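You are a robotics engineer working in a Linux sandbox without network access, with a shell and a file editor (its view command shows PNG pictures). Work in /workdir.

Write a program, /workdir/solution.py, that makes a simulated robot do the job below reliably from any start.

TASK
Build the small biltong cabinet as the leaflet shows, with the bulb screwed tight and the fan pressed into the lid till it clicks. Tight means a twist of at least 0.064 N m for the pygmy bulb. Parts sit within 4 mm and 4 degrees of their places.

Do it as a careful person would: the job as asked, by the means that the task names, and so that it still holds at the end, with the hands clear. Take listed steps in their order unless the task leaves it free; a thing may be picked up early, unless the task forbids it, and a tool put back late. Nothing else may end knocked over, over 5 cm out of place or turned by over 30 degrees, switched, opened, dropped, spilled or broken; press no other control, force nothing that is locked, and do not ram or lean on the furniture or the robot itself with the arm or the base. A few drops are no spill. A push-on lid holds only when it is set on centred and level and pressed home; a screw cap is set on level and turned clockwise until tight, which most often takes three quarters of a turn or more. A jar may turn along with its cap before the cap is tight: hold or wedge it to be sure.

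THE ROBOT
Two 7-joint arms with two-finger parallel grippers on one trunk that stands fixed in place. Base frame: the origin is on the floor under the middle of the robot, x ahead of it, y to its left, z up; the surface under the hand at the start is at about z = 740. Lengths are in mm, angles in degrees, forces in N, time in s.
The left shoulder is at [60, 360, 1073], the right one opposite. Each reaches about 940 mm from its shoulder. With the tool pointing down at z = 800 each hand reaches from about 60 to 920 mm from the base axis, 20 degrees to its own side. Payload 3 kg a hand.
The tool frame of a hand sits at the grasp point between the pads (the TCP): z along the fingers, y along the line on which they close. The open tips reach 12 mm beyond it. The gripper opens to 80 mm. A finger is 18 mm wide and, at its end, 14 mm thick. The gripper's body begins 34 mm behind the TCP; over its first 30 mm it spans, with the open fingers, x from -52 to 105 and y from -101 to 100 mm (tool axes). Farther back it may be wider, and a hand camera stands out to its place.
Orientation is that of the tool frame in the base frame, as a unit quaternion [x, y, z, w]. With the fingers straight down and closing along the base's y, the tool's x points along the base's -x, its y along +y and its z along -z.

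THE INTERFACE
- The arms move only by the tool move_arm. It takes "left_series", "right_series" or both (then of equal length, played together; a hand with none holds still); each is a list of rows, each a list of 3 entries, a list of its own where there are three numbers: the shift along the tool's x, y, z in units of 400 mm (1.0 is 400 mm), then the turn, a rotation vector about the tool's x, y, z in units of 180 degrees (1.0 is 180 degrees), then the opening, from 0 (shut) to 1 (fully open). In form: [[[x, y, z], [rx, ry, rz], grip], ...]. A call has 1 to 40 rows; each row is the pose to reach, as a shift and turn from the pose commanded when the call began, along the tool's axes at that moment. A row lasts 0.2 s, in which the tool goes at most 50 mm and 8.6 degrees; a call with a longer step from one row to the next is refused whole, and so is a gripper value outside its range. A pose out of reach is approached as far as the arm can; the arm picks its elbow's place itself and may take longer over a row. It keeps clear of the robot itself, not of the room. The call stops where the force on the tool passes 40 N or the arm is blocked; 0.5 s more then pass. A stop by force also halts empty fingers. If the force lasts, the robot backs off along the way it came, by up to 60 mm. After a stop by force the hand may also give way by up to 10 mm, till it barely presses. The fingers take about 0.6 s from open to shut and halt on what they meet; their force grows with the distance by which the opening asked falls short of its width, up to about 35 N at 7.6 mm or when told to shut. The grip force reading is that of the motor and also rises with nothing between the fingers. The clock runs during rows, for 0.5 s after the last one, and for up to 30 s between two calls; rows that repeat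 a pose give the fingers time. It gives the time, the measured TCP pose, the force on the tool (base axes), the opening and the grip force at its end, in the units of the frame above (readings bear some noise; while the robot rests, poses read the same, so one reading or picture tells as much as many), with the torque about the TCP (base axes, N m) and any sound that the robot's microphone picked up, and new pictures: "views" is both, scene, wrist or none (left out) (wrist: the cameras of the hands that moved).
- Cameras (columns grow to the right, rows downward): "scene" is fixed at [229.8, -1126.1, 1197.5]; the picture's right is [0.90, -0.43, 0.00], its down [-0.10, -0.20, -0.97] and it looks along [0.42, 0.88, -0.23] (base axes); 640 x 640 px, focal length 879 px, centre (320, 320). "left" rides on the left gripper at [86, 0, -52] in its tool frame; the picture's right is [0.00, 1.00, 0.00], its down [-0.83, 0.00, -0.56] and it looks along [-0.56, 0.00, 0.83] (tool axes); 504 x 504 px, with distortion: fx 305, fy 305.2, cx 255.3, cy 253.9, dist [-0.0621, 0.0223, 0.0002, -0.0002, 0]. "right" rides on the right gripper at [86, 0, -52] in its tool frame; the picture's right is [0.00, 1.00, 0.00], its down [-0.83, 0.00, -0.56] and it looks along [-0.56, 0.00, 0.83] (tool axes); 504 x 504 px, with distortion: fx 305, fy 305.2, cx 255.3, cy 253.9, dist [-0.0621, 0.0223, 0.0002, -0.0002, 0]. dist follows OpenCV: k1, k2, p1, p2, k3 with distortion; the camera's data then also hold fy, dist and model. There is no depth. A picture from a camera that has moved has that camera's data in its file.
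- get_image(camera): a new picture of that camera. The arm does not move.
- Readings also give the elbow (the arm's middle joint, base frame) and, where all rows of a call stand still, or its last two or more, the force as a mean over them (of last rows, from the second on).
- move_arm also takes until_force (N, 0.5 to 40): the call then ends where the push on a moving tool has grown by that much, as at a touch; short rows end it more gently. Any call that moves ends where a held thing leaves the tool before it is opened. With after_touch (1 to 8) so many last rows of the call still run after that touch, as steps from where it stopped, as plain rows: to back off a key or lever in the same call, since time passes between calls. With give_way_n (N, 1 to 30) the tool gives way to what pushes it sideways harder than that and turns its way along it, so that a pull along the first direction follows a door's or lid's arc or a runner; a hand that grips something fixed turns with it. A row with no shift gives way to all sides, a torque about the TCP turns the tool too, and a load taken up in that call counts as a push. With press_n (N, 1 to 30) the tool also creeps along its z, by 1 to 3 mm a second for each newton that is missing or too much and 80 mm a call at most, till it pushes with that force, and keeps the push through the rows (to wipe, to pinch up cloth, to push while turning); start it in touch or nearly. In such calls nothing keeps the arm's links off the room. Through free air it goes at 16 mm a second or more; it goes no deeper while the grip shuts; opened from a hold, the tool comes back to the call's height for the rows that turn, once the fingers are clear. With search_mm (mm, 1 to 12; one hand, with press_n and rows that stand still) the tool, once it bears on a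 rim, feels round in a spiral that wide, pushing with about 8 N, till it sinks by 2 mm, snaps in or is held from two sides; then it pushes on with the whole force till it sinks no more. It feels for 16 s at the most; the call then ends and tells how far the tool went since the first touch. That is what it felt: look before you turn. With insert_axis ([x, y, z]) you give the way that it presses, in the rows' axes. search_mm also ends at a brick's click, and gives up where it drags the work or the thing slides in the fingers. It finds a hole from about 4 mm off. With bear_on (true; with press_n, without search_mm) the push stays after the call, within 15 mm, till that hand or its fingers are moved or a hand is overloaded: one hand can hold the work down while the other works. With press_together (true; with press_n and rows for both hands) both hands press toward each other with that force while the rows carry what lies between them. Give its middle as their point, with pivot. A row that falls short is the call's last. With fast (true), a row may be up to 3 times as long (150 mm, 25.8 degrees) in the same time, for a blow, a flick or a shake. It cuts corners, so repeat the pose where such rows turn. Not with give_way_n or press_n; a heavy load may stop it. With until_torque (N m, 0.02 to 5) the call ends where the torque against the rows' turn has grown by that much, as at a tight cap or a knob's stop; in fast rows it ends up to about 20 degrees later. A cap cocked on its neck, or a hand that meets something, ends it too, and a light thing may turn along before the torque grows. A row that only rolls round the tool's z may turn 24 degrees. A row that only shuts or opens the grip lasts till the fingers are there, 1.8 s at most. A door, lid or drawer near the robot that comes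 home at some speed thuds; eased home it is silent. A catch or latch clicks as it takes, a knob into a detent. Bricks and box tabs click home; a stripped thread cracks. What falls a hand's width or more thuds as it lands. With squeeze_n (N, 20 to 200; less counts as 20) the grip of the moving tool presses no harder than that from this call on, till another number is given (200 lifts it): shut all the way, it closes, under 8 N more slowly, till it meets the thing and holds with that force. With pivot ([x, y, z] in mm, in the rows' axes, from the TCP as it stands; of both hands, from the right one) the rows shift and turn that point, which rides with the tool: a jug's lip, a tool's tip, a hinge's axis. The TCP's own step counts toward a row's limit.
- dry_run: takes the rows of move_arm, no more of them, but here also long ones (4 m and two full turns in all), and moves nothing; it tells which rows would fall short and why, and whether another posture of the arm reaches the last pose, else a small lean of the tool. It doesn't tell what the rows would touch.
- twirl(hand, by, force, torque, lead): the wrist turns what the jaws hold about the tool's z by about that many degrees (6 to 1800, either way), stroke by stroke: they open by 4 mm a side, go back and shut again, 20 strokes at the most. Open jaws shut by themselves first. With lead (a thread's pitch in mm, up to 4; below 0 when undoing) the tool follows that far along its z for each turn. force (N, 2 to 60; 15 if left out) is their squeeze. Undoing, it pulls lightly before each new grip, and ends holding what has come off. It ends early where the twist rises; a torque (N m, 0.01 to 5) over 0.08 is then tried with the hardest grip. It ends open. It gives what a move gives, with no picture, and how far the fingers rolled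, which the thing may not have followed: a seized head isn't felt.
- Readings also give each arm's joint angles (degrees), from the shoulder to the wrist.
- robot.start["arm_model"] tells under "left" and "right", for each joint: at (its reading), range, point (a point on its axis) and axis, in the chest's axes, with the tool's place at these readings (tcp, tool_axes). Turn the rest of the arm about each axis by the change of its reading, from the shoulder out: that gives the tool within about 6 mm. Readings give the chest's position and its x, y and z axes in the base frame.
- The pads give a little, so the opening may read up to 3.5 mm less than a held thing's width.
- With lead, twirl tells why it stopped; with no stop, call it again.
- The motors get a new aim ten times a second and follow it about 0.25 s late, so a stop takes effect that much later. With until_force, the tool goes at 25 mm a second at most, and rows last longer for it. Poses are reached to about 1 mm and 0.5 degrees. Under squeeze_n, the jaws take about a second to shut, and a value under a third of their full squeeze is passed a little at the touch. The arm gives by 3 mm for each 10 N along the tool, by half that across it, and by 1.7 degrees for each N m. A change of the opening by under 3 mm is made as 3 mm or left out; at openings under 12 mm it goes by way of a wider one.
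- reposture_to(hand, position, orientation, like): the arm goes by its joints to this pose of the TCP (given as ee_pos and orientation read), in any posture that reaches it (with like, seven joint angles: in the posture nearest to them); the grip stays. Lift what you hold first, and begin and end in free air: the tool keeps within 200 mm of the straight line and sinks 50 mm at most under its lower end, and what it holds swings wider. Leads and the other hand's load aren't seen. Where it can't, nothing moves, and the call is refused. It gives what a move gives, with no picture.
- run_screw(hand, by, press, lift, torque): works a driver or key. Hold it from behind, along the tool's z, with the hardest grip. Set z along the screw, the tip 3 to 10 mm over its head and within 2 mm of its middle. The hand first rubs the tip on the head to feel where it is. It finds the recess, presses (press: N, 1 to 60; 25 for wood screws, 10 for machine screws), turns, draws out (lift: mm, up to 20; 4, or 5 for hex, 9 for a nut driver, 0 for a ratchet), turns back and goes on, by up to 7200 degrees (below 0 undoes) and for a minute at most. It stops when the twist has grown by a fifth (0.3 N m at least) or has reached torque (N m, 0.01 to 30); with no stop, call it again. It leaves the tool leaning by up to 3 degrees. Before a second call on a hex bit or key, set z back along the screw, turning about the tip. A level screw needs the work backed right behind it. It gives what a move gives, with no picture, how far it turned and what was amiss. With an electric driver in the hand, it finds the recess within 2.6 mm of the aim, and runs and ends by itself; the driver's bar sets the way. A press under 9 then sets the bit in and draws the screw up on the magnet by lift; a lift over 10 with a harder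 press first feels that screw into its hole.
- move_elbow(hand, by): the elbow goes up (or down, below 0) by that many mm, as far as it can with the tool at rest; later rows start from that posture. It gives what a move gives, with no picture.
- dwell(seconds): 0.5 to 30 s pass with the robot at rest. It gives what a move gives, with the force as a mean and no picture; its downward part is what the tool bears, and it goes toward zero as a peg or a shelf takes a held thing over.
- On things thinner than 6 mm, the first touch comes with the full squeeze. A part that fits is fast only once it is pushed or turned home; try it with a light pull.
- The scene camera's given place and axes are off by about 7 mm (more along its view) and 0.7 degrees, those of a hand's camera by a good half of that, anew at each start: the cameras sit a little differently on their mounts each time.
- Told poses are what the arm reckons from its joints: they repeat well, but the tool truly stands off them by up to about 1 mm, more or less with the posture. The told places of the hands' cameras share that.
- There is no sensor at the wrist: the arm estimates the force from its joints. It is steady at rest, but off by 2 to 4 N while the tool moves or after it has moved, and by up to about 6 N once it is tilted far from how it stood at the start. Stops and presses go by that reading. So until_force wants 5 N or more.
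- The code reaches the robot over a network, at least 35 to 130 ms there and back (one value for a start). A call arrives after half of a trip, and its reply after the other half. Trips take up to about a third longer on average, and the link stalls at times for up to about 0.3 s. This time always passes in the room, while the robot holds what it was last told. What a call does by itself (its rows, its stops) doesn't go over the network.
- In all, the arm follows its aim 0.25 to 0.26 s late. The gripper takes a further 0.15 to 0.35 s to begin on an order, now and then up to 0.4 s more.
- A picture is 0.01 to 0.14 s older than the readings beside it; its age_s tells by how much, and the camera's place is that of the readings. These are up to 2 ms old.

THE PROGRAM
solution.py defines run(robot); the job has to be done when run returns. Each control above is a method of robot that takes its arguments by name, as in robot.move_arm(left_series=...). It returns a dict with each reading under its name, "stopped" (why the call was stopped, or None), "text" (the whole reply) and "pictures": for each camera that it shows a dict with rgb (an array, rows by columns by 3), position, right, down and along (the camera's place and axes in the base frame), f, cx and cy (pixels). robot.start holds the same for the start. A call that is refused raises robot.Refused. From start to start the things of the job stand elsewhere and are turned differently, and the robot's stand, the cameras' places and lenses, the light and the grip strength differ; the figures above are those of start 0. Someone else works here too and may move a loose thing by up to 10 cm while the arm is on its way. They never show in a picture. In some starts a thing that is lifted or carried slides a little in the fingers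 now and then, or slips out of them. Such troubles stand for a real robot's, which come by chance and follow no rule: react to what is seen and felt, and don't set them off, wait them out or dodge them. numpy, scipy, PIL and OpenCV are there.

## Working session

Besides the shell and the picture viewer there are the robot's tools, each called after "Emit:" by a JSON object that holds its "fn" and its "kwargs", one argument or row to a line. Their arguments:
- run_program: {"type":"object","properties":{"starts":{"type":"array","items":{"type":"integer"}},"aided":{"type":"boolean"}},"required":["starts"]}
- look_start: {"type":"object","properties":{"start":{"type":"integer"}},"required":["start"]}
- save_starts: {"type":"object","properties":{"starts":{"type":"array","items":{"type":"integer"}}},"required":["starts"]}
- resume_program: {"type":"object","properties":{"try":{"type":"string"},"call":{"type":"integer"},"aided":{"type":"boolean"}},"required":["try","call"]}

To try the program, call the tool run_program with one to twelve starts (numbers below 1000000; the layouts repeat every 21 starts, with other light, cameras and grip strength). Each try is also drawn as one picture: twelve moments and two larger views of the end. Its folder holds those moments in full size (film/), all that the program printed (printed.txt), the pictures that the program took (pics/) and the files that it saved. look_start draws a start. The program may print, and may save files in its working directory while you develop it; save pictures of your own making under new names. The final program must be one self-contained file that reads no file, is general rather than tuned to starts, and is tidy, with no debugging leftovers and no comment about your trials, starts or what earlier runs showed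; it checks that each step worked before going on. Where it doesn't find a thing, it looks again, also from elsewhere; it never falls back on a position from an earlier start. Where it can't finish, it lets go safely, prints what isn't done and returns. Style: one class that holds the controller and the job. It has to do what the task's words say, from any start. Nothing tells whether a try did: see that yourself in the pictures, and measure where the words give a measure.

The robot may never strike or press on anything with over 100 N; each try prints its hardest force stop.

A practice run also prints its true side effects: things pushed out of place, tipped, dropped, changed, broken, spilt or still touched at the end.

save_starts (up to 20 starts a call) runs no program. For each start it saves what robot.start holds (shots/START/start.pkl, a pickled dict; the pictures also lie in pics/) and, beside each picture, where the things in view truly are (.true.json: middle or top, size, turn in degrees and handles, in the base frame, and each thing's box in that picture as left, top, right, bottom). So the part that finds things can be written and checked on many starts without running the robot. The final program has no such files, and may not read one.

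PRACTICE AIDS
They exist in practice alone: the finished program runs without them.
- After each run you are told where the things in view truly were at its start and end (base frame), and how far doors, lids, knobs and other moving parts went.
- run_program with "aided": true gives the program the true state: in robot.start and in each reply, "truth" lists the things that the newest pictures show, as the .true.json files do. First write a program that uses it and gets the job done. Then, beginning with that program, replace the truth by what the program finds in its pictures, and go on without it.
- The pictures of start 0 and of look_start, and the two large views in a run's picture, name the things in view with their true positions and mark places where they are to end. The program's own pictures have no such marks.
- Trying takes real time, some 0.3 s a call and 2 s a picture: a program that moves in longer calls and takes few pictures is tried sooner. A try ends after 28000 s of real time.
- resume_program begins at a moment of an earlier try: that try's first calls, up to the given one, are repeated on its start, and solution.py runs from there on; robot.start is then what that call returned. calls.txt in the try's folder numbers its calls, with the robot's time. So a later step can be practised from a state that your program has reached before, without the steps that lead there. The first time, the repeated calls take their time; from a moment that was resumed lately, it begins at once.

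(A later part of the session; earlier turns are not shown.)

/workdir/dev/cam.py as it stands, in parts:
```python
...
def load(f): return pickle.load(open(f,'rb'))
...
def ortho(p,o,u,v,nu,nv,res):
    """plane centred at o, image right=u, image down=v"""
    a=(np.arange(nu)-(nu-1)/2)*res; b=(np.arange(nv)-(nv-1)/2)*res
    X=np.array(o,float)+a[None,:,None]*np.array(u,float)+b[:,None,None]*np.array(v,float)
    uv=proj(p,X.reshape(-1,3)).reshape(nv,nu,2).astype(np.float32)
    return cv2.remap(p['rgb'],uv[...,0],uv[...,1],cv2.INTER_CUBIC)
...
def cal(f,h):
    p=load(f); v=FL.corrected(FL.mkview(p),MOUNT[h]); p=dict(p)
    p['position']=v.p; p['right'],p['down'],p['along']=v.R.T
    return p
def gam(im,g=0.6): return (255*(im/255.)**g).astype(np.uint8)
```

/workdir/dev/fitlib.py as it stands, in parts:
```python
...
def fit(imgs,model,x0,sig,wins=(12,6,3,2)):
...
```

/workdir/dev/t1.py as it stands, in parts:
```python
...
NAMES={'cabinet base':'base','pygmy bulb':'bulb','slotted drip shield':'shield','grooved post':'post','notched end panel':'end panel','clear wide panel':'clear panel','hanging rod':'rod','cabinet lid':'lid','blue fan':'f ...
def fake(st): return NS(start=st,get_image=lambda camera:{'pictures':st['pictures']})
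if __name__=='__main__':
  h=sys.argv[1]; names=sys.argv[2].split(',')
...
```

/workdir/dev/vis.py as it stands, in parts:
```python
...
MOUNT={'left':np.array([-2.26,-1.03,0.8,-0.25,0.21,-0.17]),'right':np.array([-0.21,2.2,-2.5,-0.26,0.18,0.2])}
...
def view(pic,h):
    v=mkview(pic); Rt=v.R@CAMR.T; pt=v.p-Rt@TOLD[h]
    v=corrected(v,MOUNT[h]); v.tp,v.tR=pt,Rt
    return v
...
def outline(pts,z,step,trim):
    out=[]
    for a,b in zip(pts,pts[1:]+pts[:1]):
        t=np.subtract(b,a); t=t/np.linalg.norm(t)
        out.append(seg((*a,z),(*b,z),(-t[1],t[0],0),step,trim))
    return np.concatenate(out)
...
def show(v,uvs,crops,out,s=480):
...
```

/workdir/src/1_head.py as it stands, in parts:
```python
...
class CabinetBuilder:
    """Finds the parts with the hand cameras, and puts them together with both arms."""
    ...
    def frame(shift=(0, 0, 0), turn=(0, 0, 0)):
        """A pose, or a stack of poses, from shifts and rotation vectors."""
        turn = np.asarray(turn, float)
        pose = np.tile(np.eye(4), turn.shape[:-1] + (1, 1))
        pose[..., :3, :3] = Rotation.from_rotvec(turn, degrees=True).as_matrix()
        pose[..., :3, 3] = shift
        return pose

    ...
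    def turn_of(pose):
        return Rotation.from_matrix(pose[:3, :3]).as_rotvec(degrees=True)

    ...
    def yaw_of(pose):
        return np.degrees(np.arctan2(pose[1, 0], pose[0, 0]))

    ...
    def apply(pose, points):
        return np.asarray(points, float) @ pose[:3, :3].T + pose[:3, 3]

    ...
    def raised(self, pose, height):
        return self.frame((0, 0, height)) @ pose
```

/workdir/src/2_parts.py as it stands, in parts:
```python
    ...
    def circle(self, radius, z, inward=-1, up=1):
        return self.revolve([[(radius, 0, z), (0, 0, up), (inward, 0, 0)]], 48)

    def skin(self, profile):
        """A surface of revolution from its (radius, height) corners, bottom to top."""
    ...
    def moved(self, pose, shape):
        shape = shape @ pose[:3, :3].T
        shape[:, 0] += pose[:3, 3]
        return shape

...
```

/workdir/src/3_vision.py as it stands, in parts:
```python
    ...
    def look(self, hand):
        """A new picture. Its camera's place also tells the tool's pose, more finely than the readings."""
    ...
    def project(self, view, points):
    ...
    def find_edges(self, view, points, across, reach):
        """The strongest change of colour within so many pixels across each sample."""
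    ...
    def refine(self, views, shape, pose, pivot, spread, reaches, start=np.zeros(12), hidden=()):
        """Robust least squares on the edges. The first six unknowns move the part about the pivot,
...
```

```bash
cd /workdir; cat > dev/t2.py <<'E'
from t1 import *
import vis
def oldview(B,f,h):
    p=pickle.load(open(f,'rb')); v=vis.view(p,h); T=np.eye(4); T[:3,:3]=v.tR; T[:3,3]=v.tp
    B.tool[h]=T; B.robot=NS(get_image=lambda camera:{'pictures':{h:p}}); w=B.look(h); w.truth=p['truth']; return w
def draw(B,v,part,pose,hidden=(),size=480,crop=None,txt=''):
    P,a,_=B.outline(v,B.moved(pose,part.shape),hidden); uv=B.project(v,P)
    if crop is None:
        if len(uv)==0: crop=(252,252,252)
        else: c=(uv.min(0)+uv.max(0))/2; crop=(*c,min(252,int(np.ptp(uv,axis=0).max()/2+20)))
    im=vis.show(v,[uv],[crop],None,size); cv2.putText(im,txt,(4,14),0,0.45,(255,255,0),1); return im
def grid(ims,cols,out='/tmp/m.png'):
    ims=list(ims)
    while len(ims)%cols: ims.append(np.zeros_like(ims[0]))
    cv2.imwrite(out,np.vstack([np.hstack(ims[i:i+cols]) for i in range(0,len(ims),cols)])[:,:,::-1])
def new():
    st=pickle.load(open('/workdir/shots/0/start.pkl','rb')); B=CabinetBuilder(fake(st)); B.look('left'); B.look('right'); B.mounts={'left':[],'right':[]}; return B
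if __name__=='__main__':
    B=new(); V={}
    for h,n,k in(('left','cl',11),('right','cr',9)):
        V[h]=[oldview(B,f'/workdir/runs/005_start0/x_{n}{i}.pkl',h) for i in range(k)]
        p=B.parts['base']; P,q=B.fit(V[h][0],p,B.frame((605,175,740),(0,0,0)),(10,10,1,0,0,10)); print(P[:3,3],B.yaw_of(P),q)
        for sub in (range(k),[0,2,3,4,5,6]):
            t0=time.time(); x=B.refine([V[h][i] for i in sub],p.shape,P,P,np.array([10,10,2,0,0,3,8,8,8,1.5,1.5,1.5]),(8,5,3,2,1.5,1.5)); print(h,B.apply(P,x[:3]),x[5]+B.yaw_of(P),x[6:],vis.MOUNT[h],time.time()-t0)
        B.mount_error[h]=B.frame(vis.MOUNT[h][:3],vis.MOUNT[h][3:])
    ims=[]
    for v in [V['right'][i] for i in(0,2,3)]+[V['left'][5]]:
        p=B.parts['bulb']; P,q=B.fit(v,p,B.frame((670,15,744)),(5,5,1,0,0,0)); ims.append(draw(B,v,p,P,txt=f'{P[:3,3]} {q:.2f}'))
    B.width['right']=26.5
    for f in('bulb6','bulb7'):
        v=oldview(B,f'/workdir/runs/005_start0/x_{f}.pkl','right'); p=B.parts['bulb']; G=B.frame(v.tool[:3,3]); P,q=B.fit(v,p,B.raised(G,-42),(5,1,5,0,5,0),G); ims.append(draw(B,v,p,P,txt=f'{P[:3,3]-G[:3,3]} {B.turn_of(P)} {q:.2f}'))
    B.width['right']=80
    for f in('lid0','lid1'):
        v=oldview(B,f'/workdir/runs/010_start0/x_{f}.pkl','right'); p=B.parts['lid']; P,q=B.fit(v,p,B.frame((883,-187,740),(0,0,-5)),(5,5,2,0,0,3)); ims.append(draw(B,v,p,P,txt=f'{P[:3,3]} {q:.2f}'))
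    for f in('sh0','sh2','sh3','sh4'):
        v=oldview(B,f'/workdir/runs/009_start0/x_{f}.pkl','right'); p=B.parts['shield']; P,q=B.fit(v,p,B.frame((867,5,740)),(8,8,2,0,0,0)); ims.append(draw(B,v,p,P,txt=f'{P[:3,3]} {q:.2f}'))
    grid(ims,4)
E
cd dev; python3 t2.py
```

```text
[610.28 171.85 740.98] -5.440427575348351 0.93661726
left [610.23 170.49 739.98] -5.276378332622658 [-2.3  -0.94  1.29 -0.23  0.22 -0.17] [-2.26 -1.03  0.8  -0.25  0.21 -0.17] 0.19849300384521484
left [610.34 170.42 740.28] -5.855030580458099 [-0.4  -0.36  0.88 -0.12 -0.22  0.26] [-2.26 -1.03  0.8  -0.25  0.21 -0.17] 0.11084938049316406
[606.9  170.67 739.36] -4.9541549817951065 0.46689633
right [611.41 170.67 739.44] -5.208275375263189 [-0.35  2.19 -3.48 -0.26  0.2   0.21] [-0.21  2.2  -2.5  -0.26  0.18  0.2 ] 0.1632997989654541
right [611.41 170.62 738.89] -5.101317582406096 [-0.67  2.35 -3.08 -0.17  0.27  0.12] [-0.21  2.2  -2.5  -0.26  0.18  0.2 ] 0.11684441566467285
```

View /tmp/m.png

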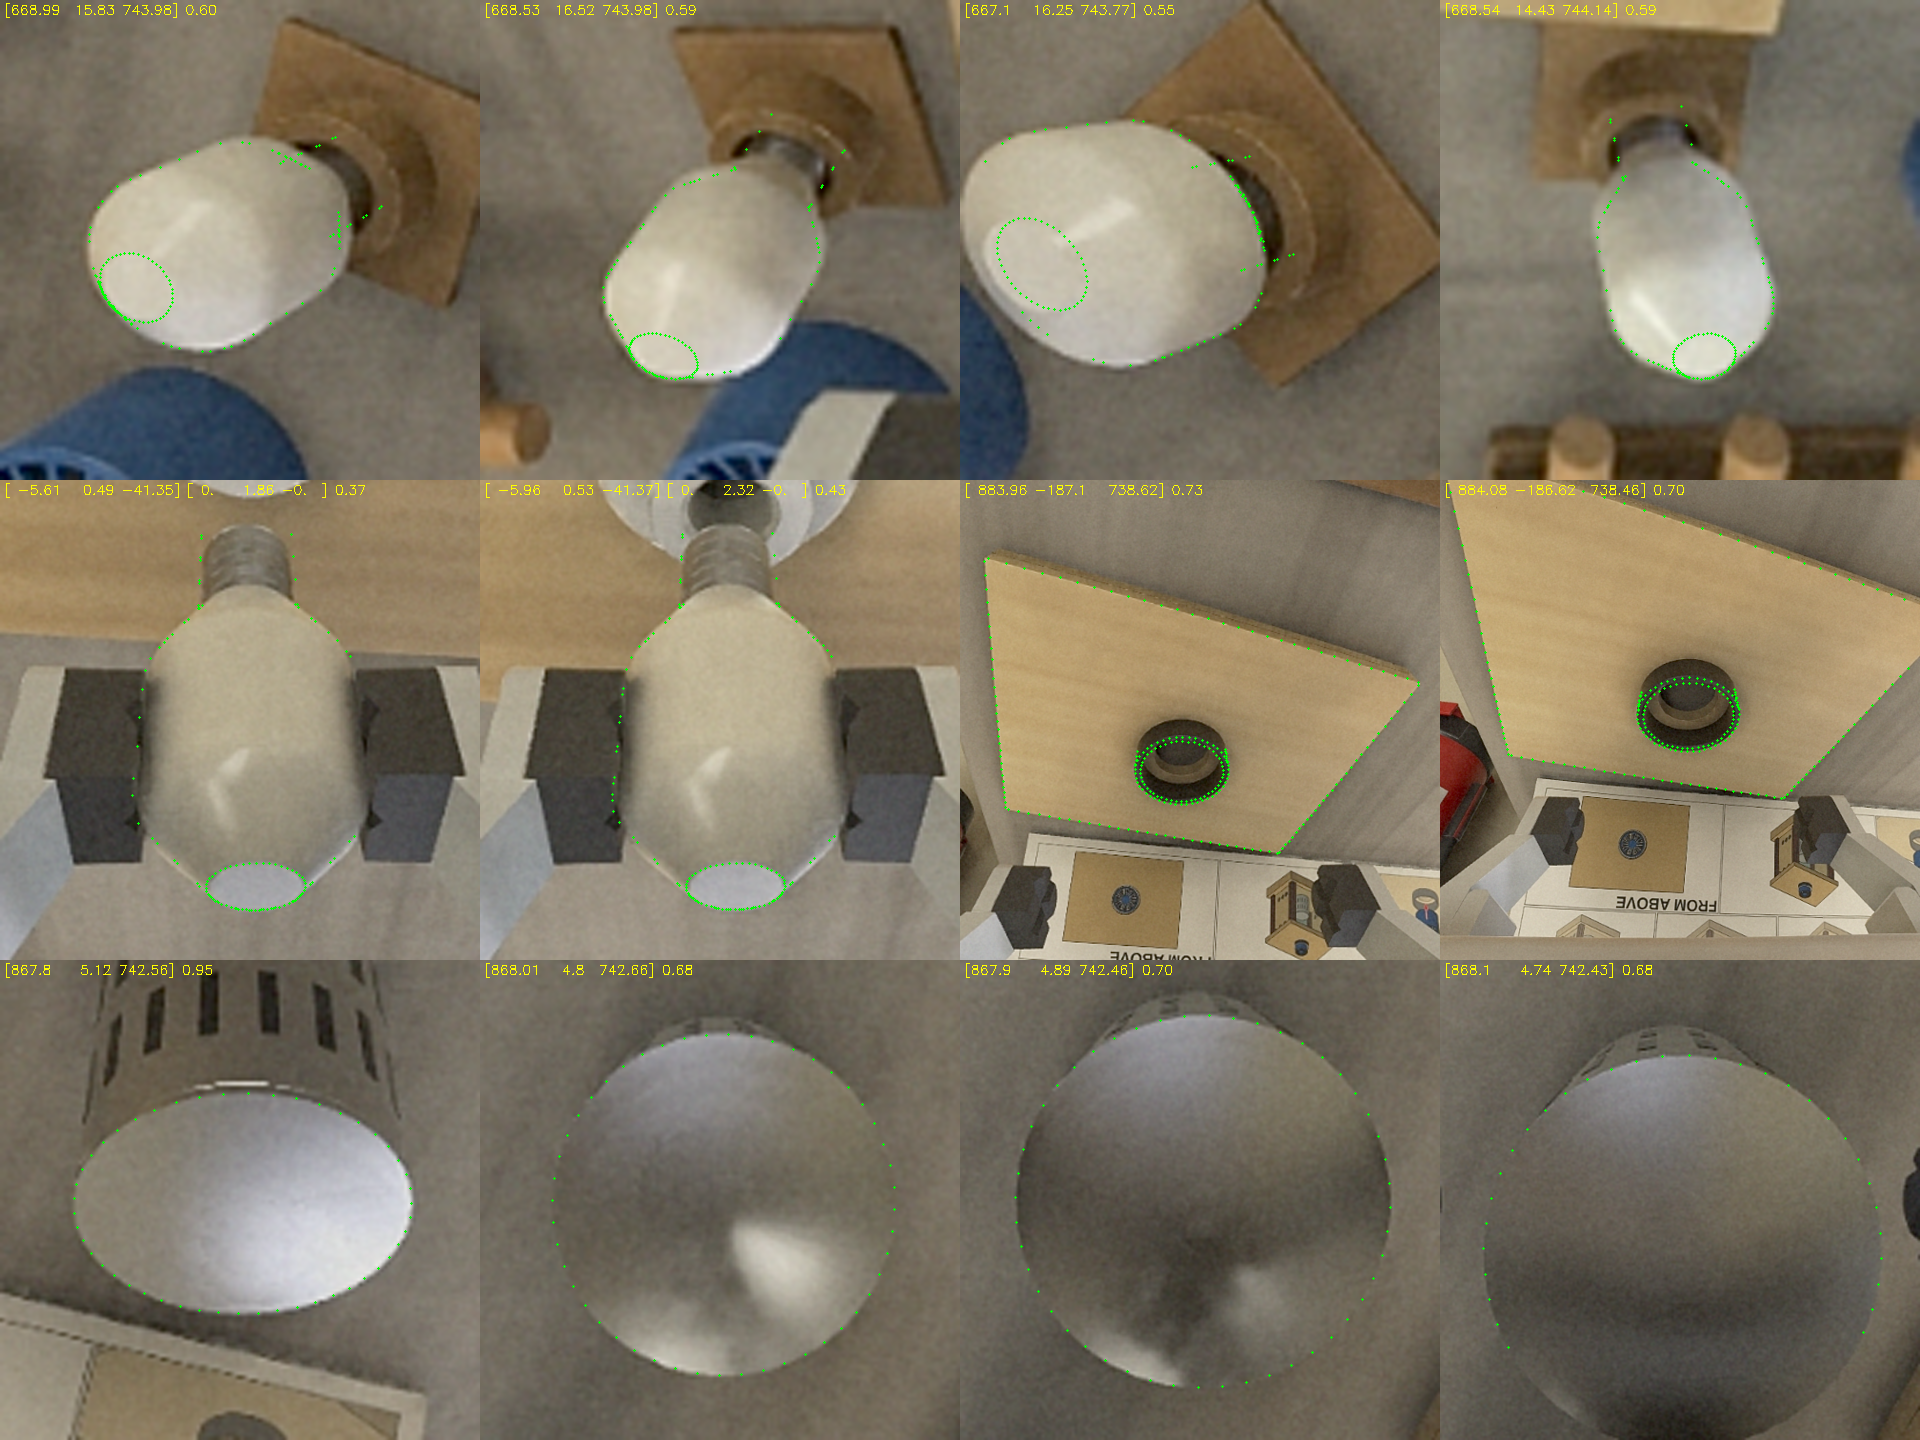

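```bash
cd /workdir; cat > dev/t3.py <<'E'
from t2 import *
B=new(); V={}
for h,n,k in(('left','cl',11),('right','cr',9)):
    V[h]=[oldview(B,f'/workdir/runs/005_start0/x_{n}{i}.pkl',h) for i in range(k)]
    p=B.parts['base']; P=B.frame((610.5,170.5,740),(0,0,-5.3))
    for sub in (range(k),[0,2,3,4,5,6],[0,1,2,5,6,7,8],[0,2,5,6,8,9,10] if k>9 else [0,2,4,5,6,8],[1,3,4,5,6,7]):
        x=B.refine([V[h][i] for i in sub],p.shape,P,P,np.array([10,10,2,0,0,3,8,8,8,1.5,1.5,1.5]),(8,5,3,2,1.5,1.5)); print(h,list(sub),B.apply(P,x[:3]),round(x[5]+B.yaw_of(P),2),x[6:])
    B.mount_error[h]=B.frame(vis.MOUNT[h][:3],vis.MOUNT[h][3:])
    for v in V[h]:
        Q,q=B.fit(v,p,P,(4,4,4,0,0,2)); x=B.refine([v],p.shape,Q,Q,np.r_[4,4,4,2,2,2,np.zeros(6)],(1.5,1.5)); print('   ',Q[:3,3],round(B.yaw_of(Q),2),round(q,2),x[:6])
ims=[]
import glob
print([f.split('/')[-2][:3]+f.split('/')[-1][1:-4] for f in sorted(glob.glob('/workdir/runs/01[1-9]*/x_*.pkl'))])
E
cd dev; python3 t3.py
```

```text
left [0, 1, 2, 3, 4, 5, 6, 7, 8, 9, 10] [610.23 170.49 739.97] -5.28 [-2.3  -0.94  1.3  -0.23  0.22 -0.17]
left [0, 2, 3, 4, 5, 6] [610.34 170.42 740.26] -5.86 [-0.4  -0.37  0.9  -0.12 -0.23  0.26]
left [0, 1, 2, 5, 6, 7, 8] [610.31 170.44 740.26] -5.15 [-2.77 -0.92  0.99 -0.26  0.31 -0.27]
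left [0, 2, 5, 6, 8, 9, 10] [610.31 170.41 739.57] -4.69 [-3.95 -1.05  1.74 -0.24  0.58 -0.65]
left [1, 3, 4, 5, 6, 7] [610.25 170.43 740.3 ] -5.64 [-1.55 -0.63  1.07 -0.19  0.05  0.13]
    [610.18 170.42 740.21] -5.22 0.93 [ 0.02 -0.07 -0.02  0.17 -0.07 -0.02]
    [610.17 170.67 740.71] -5.28 0.91 [ 0.03 -0.03 -0.03  0.26 -0.15 -0.  ]
    [610.14 170.45 740.33] -5.31 0.9 [ 0.03 -0.06 -0.04  0.2  -0.02  0.05]
    [610.39 170.14 740.51] -5.31 0.92 [ 0.02  0.17 -0.32  0.26  0.03  0.02]
    [609.8  170.35 740.3 ] -5.28 0.92 [ 0.01 -0.   -0.01  0.   -0.02  0.  ]
    [610.49 170.69 740.31] -5.3 0.91 [ 0.   -0.   -0.02 -0.02 -0.05  0.  ]
    [610.21 170.2  740.69] -5.3 0.94 [-0.03  0.02 -0.13  0.2   0.18 -0.01]
    [610.25 170.29 740.04] -5.27 0.9 [-0.01 -0.   -0.02  0.14  0.03  0.04]
    [609.62 170.57 739.93] -5.18 0.88 [-0.03  0.06  0.07  0.04  0.08 -0.01]
    [610.69 170.26 740.64] -5.24 0.93 [ 0.02 -0.04 -0.25  0.28 -0.18 -0.03]
    [610.1  171.11 739.88] -5.2 0.93 [-0.01 -0.04  0.1   0.21  0.01 -0.  ]
right [0, 1, 2, 3, 4, 5, 6, 7, 8] [611.41 170.67 739.45] -5.21 [-0.35  2.2  -3.49 -0.26  0.2   0.21]
right [0, 2, 3, 4, 5, 6] [611.41 170.62 738.91] -5.1 [-0.68  2.36 -3.1  -0.17  0.28  0.11]
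right [0, 1, 2, 5, 6, 7, 8] [611.48 170.68 739.46] -5.16 [-0.5   2.17 -3.43 -0.27  0.22  0.17]
right [0, 2, 4, 5, 6, 8] [611.41 170.65 739.61] -5.12 [-0.37  2.51 -3.74 -0.2   0.21  0.13]
right [1, 3, 4, 5, 6, 7] [611.39 170.63 738.67] -5.45 [-0.07  1.88 -2.78 -0.24  0.12  0.44]
    [611.8  170.82 738.47] -5.19 0.9 [ 0.05  0.01 -0.09  0.05 -0.17 -0.  ]
    [611.65 171.04 738.59] -5.19 0.9 [ 0.03  0.   -0.06  0.05 -0.1  -0.  ]
    [612.   170.82 738.36] -5.18 0.86 [ 0.04  0.01 -0.02 -0.02 -0.05 -0.  ]
    [611.75 171.14 738.65] -5.28 0.9 [ 0.04  0.04 -0.09  0.04 -0.14 -0.01]
    [611.83 170.27 738.46] -5.13 0.88 [ 0.03  0.   -0.05 -0.06 -0.02 -0.02]
    [611.26 171.06 738.5 ] -5.24 0.91 [ 0.    0.01 -0.07  0.11 -0.06 -0.01]
    [611.23 170.95 738.84] -5.24 0.91 [-0.01  0.02 -0.04  0.04 -0.01 -0.01]
    [611.61 170.88 738.77] -5.13 0.86 [ 0.09  0.04 -0.11  0.03 -0.07  0.  ]
    [612.39 171.26 739.02] -5.24 0.78 [ 0.14  0.14 -0.12  0.05 -0.06  0.01]
['011_b0', '011_held0', '011_held1', '011_in0', '011_in1', '011_out0', '011_out1', '011_over0', '011_over1', '011_pre0', '011_pre1', '013_p0_0', '013_p1_0', '013_p2_0', '013_p3_0', '013_panel0', '013_panel1', '013_prepanel', '013_prepanel1', '013_rack0', '013_tops0', '013_tops1', '014_done', '014_h0', '014_h1', '014_h10', '014_h11', '014_h2', '014_h3', '014_h4', '014_h5', '014_h6', '014_h7', '014_h8', '014_h9', '014_seated', '015_h0_0', '015_h1_0', '015_h2_0', '015_held0', '015_held1', '015_held2', '015_lift0', '015_lift1', '015_lift2', '015_pre0', '015_pre1', '015_pre2', '015_rack0', '015_rack1', '015_rack2', '015_shut0', '015_shut1', '015_shut2', '015_tops0', '016_h2_0', '016_held2', '016_lift2', '016_pre2', '016_rack2', '016_shut2', '016_tops0', '017_h0', '017_over0', '017_over1', '017_over2', '017_prerod0', '017_prerod1', '017_prerod2',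 '017_probe', '017_rod0', '017_rod1', '017_rod2', '017_rods0', '017_rods1', '017_rods2', '017_shut0', '017_shut1', '017_shut2', '017_side', '018_l0', '018_l1', '018_l2', '018_l3', '018_l4', '018_l5', '018_l6', '018_l7', '019_a0', '019_a1', '019_a2', '019_f0', '019_f1', '019_f2', '019_f3', '019_f4', '019_f5', '019_f6', '019_f7']
```

```bash
cd /workdir/dev; cat > t4.py <<'E'
from t2 import *
import cam
B=new(); ims=[]
for h,f in(('left','005_start0/x_cl0'),('right','005_start0/x_cr1')):
    v=oldview(B,f'/workdir/runs/{f}.pkl',h); p=cam.cal(f'/workdir/runs/{f}.pkl',h); R=v.tool[:3,:3]
    for y in(-48,48):
        im=cam.gam(cam.ortho(p,B.apply(v.tool,(9,y,0)),R[:,1],-R[:,2],480,480,0.1),0.5); ims.append(cam.grid(im,0.1,5,5))
for s,h in((2,'right'),(6,'right'),(8,'right'),(13,'left')):
    st=pickle.load(open(f'/workdir/shots/{s}/start.pkl','rb')); ims.append(cam.gam(cv2.resize(st['pictures'][h]['rgb'][300:460,20:180],(480,480),interpolation=cv2.INTER_CUBIC),0.6))
grid(ims,4)
E
python3 t4.py
```

```text
(no output)
```

View /tmp/m.png

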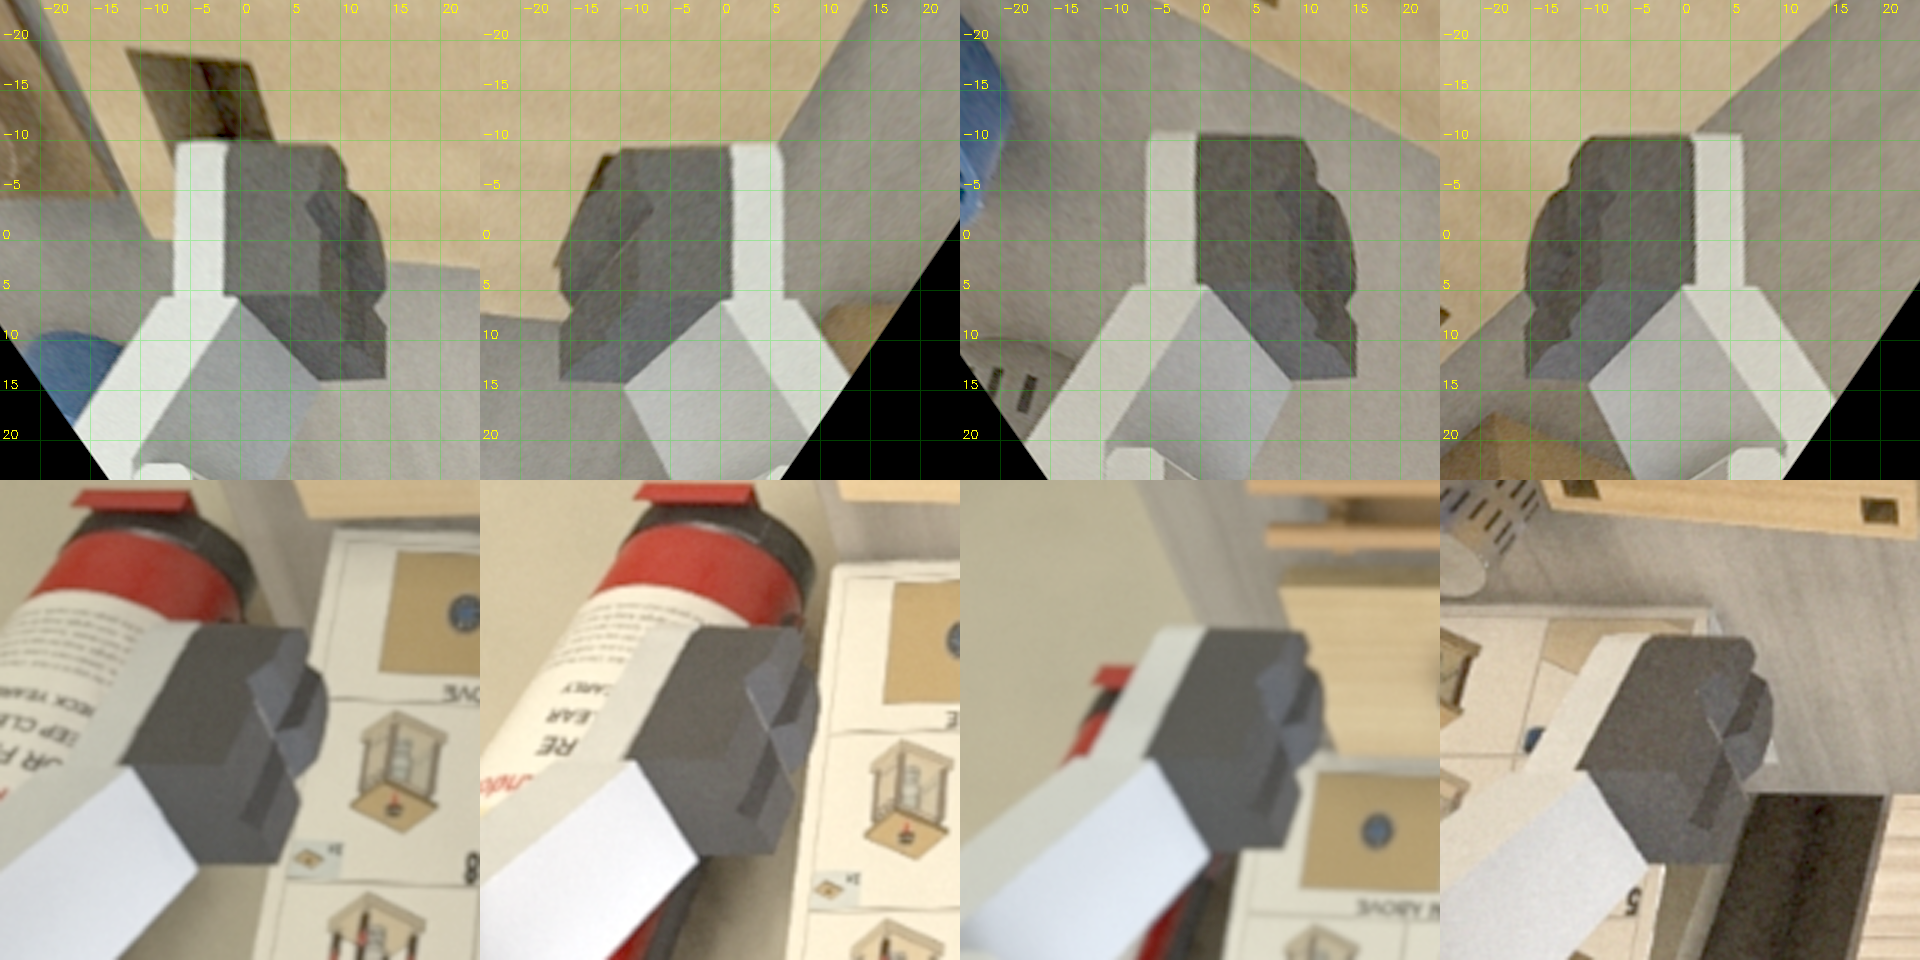

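```bash
cd /workdir/dev; cat > t5.py <<'E'
from t2 import *
from scipy.optimize import minimize
B=new()
for h in('left','right'): B.mount_error[h]=B.frame(vis.MOUNT[h][:3],vis.MOUNT[h][3:])
V=[oldview(B,f'/workdir/runs/005_start0/x_cr{i}.pkl','right') for i in(0,1,2,3,5,6)]
B.width['right']=26.5; H=[oldview(B,f'/workdir/runs/005_start0/x_{f}.pkl','right') for f in('bulb6','bulb7')]
def shape(x): return np.concatenate([B.skin([(0,0),(x[0],0),(x[0],x[1]),(x[7],x[1]+.1),(x[3],x[2]),(x[3],x[4]),(x[5],55),(0,55)]),B.circle(x[5],55)])
def poses(x): return [B.frame((670+x[8],15+x[9],744+x[10]))]*len(V)+[B.frame(v.tool[:3,3]+[x[8],x[11],-42+x[10]+x[6]]) for v in H]
def cost(x):
    S=shape(x); c=0
    for k,(v,P) in enumerate(zip(V+H,poses(x))):
        s=S if k>=len(V) else S[(S[:,0,2]>24)&~S[:,2].any(1)]
        pts,a,_=B.outline(v,B.moved(P,s))
        if len(pts)<10: continue
        e,w=B.find_edges(v,pts,a,3); r=((B.project(v,pts)-e)*a).sum(1); r=np.where(w>0,r,3)
        c+=np.mean(r*r/(r*r+1))*(2 if k>=len(V) else 1)
    return c+0.02*(x[6]**2+x[8]**2+x[10]**2)
x=np.array([6.3,19,29,13.3,47,5.3,0,7.2,0,0,0,0.]); rng=np.random.default_rng(0); sg=np.array([.3,1,1,.15,1,.2,.3,.3,.5,.5,.5,.2])
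for it in range(22):
    X=x+rng.normal(size=(50,12))*sg; c=np.array([cost(y) for y in X]); E=X[np.argsort(c)[:10]]; sg=0.7*sg+0.3*np.sqrt(((E-x)**2).mean(0)); x=E.mean(0)
print(x,cost(x))
p=NS(shape=shape(x)); grid([draw(B,v,p,P) for v,P in zip(V+H,poses(x))],4)
E
time python3 t5.py
```

```text
[ 6.53 17.33 26.75 13.24 46.71  4.96  0.02  7.83 -0.63  0.54 -1.08  0.63] 1.604892736917453
real	0m13.057s
user	0m12.894s
sys	0m0.107s
```

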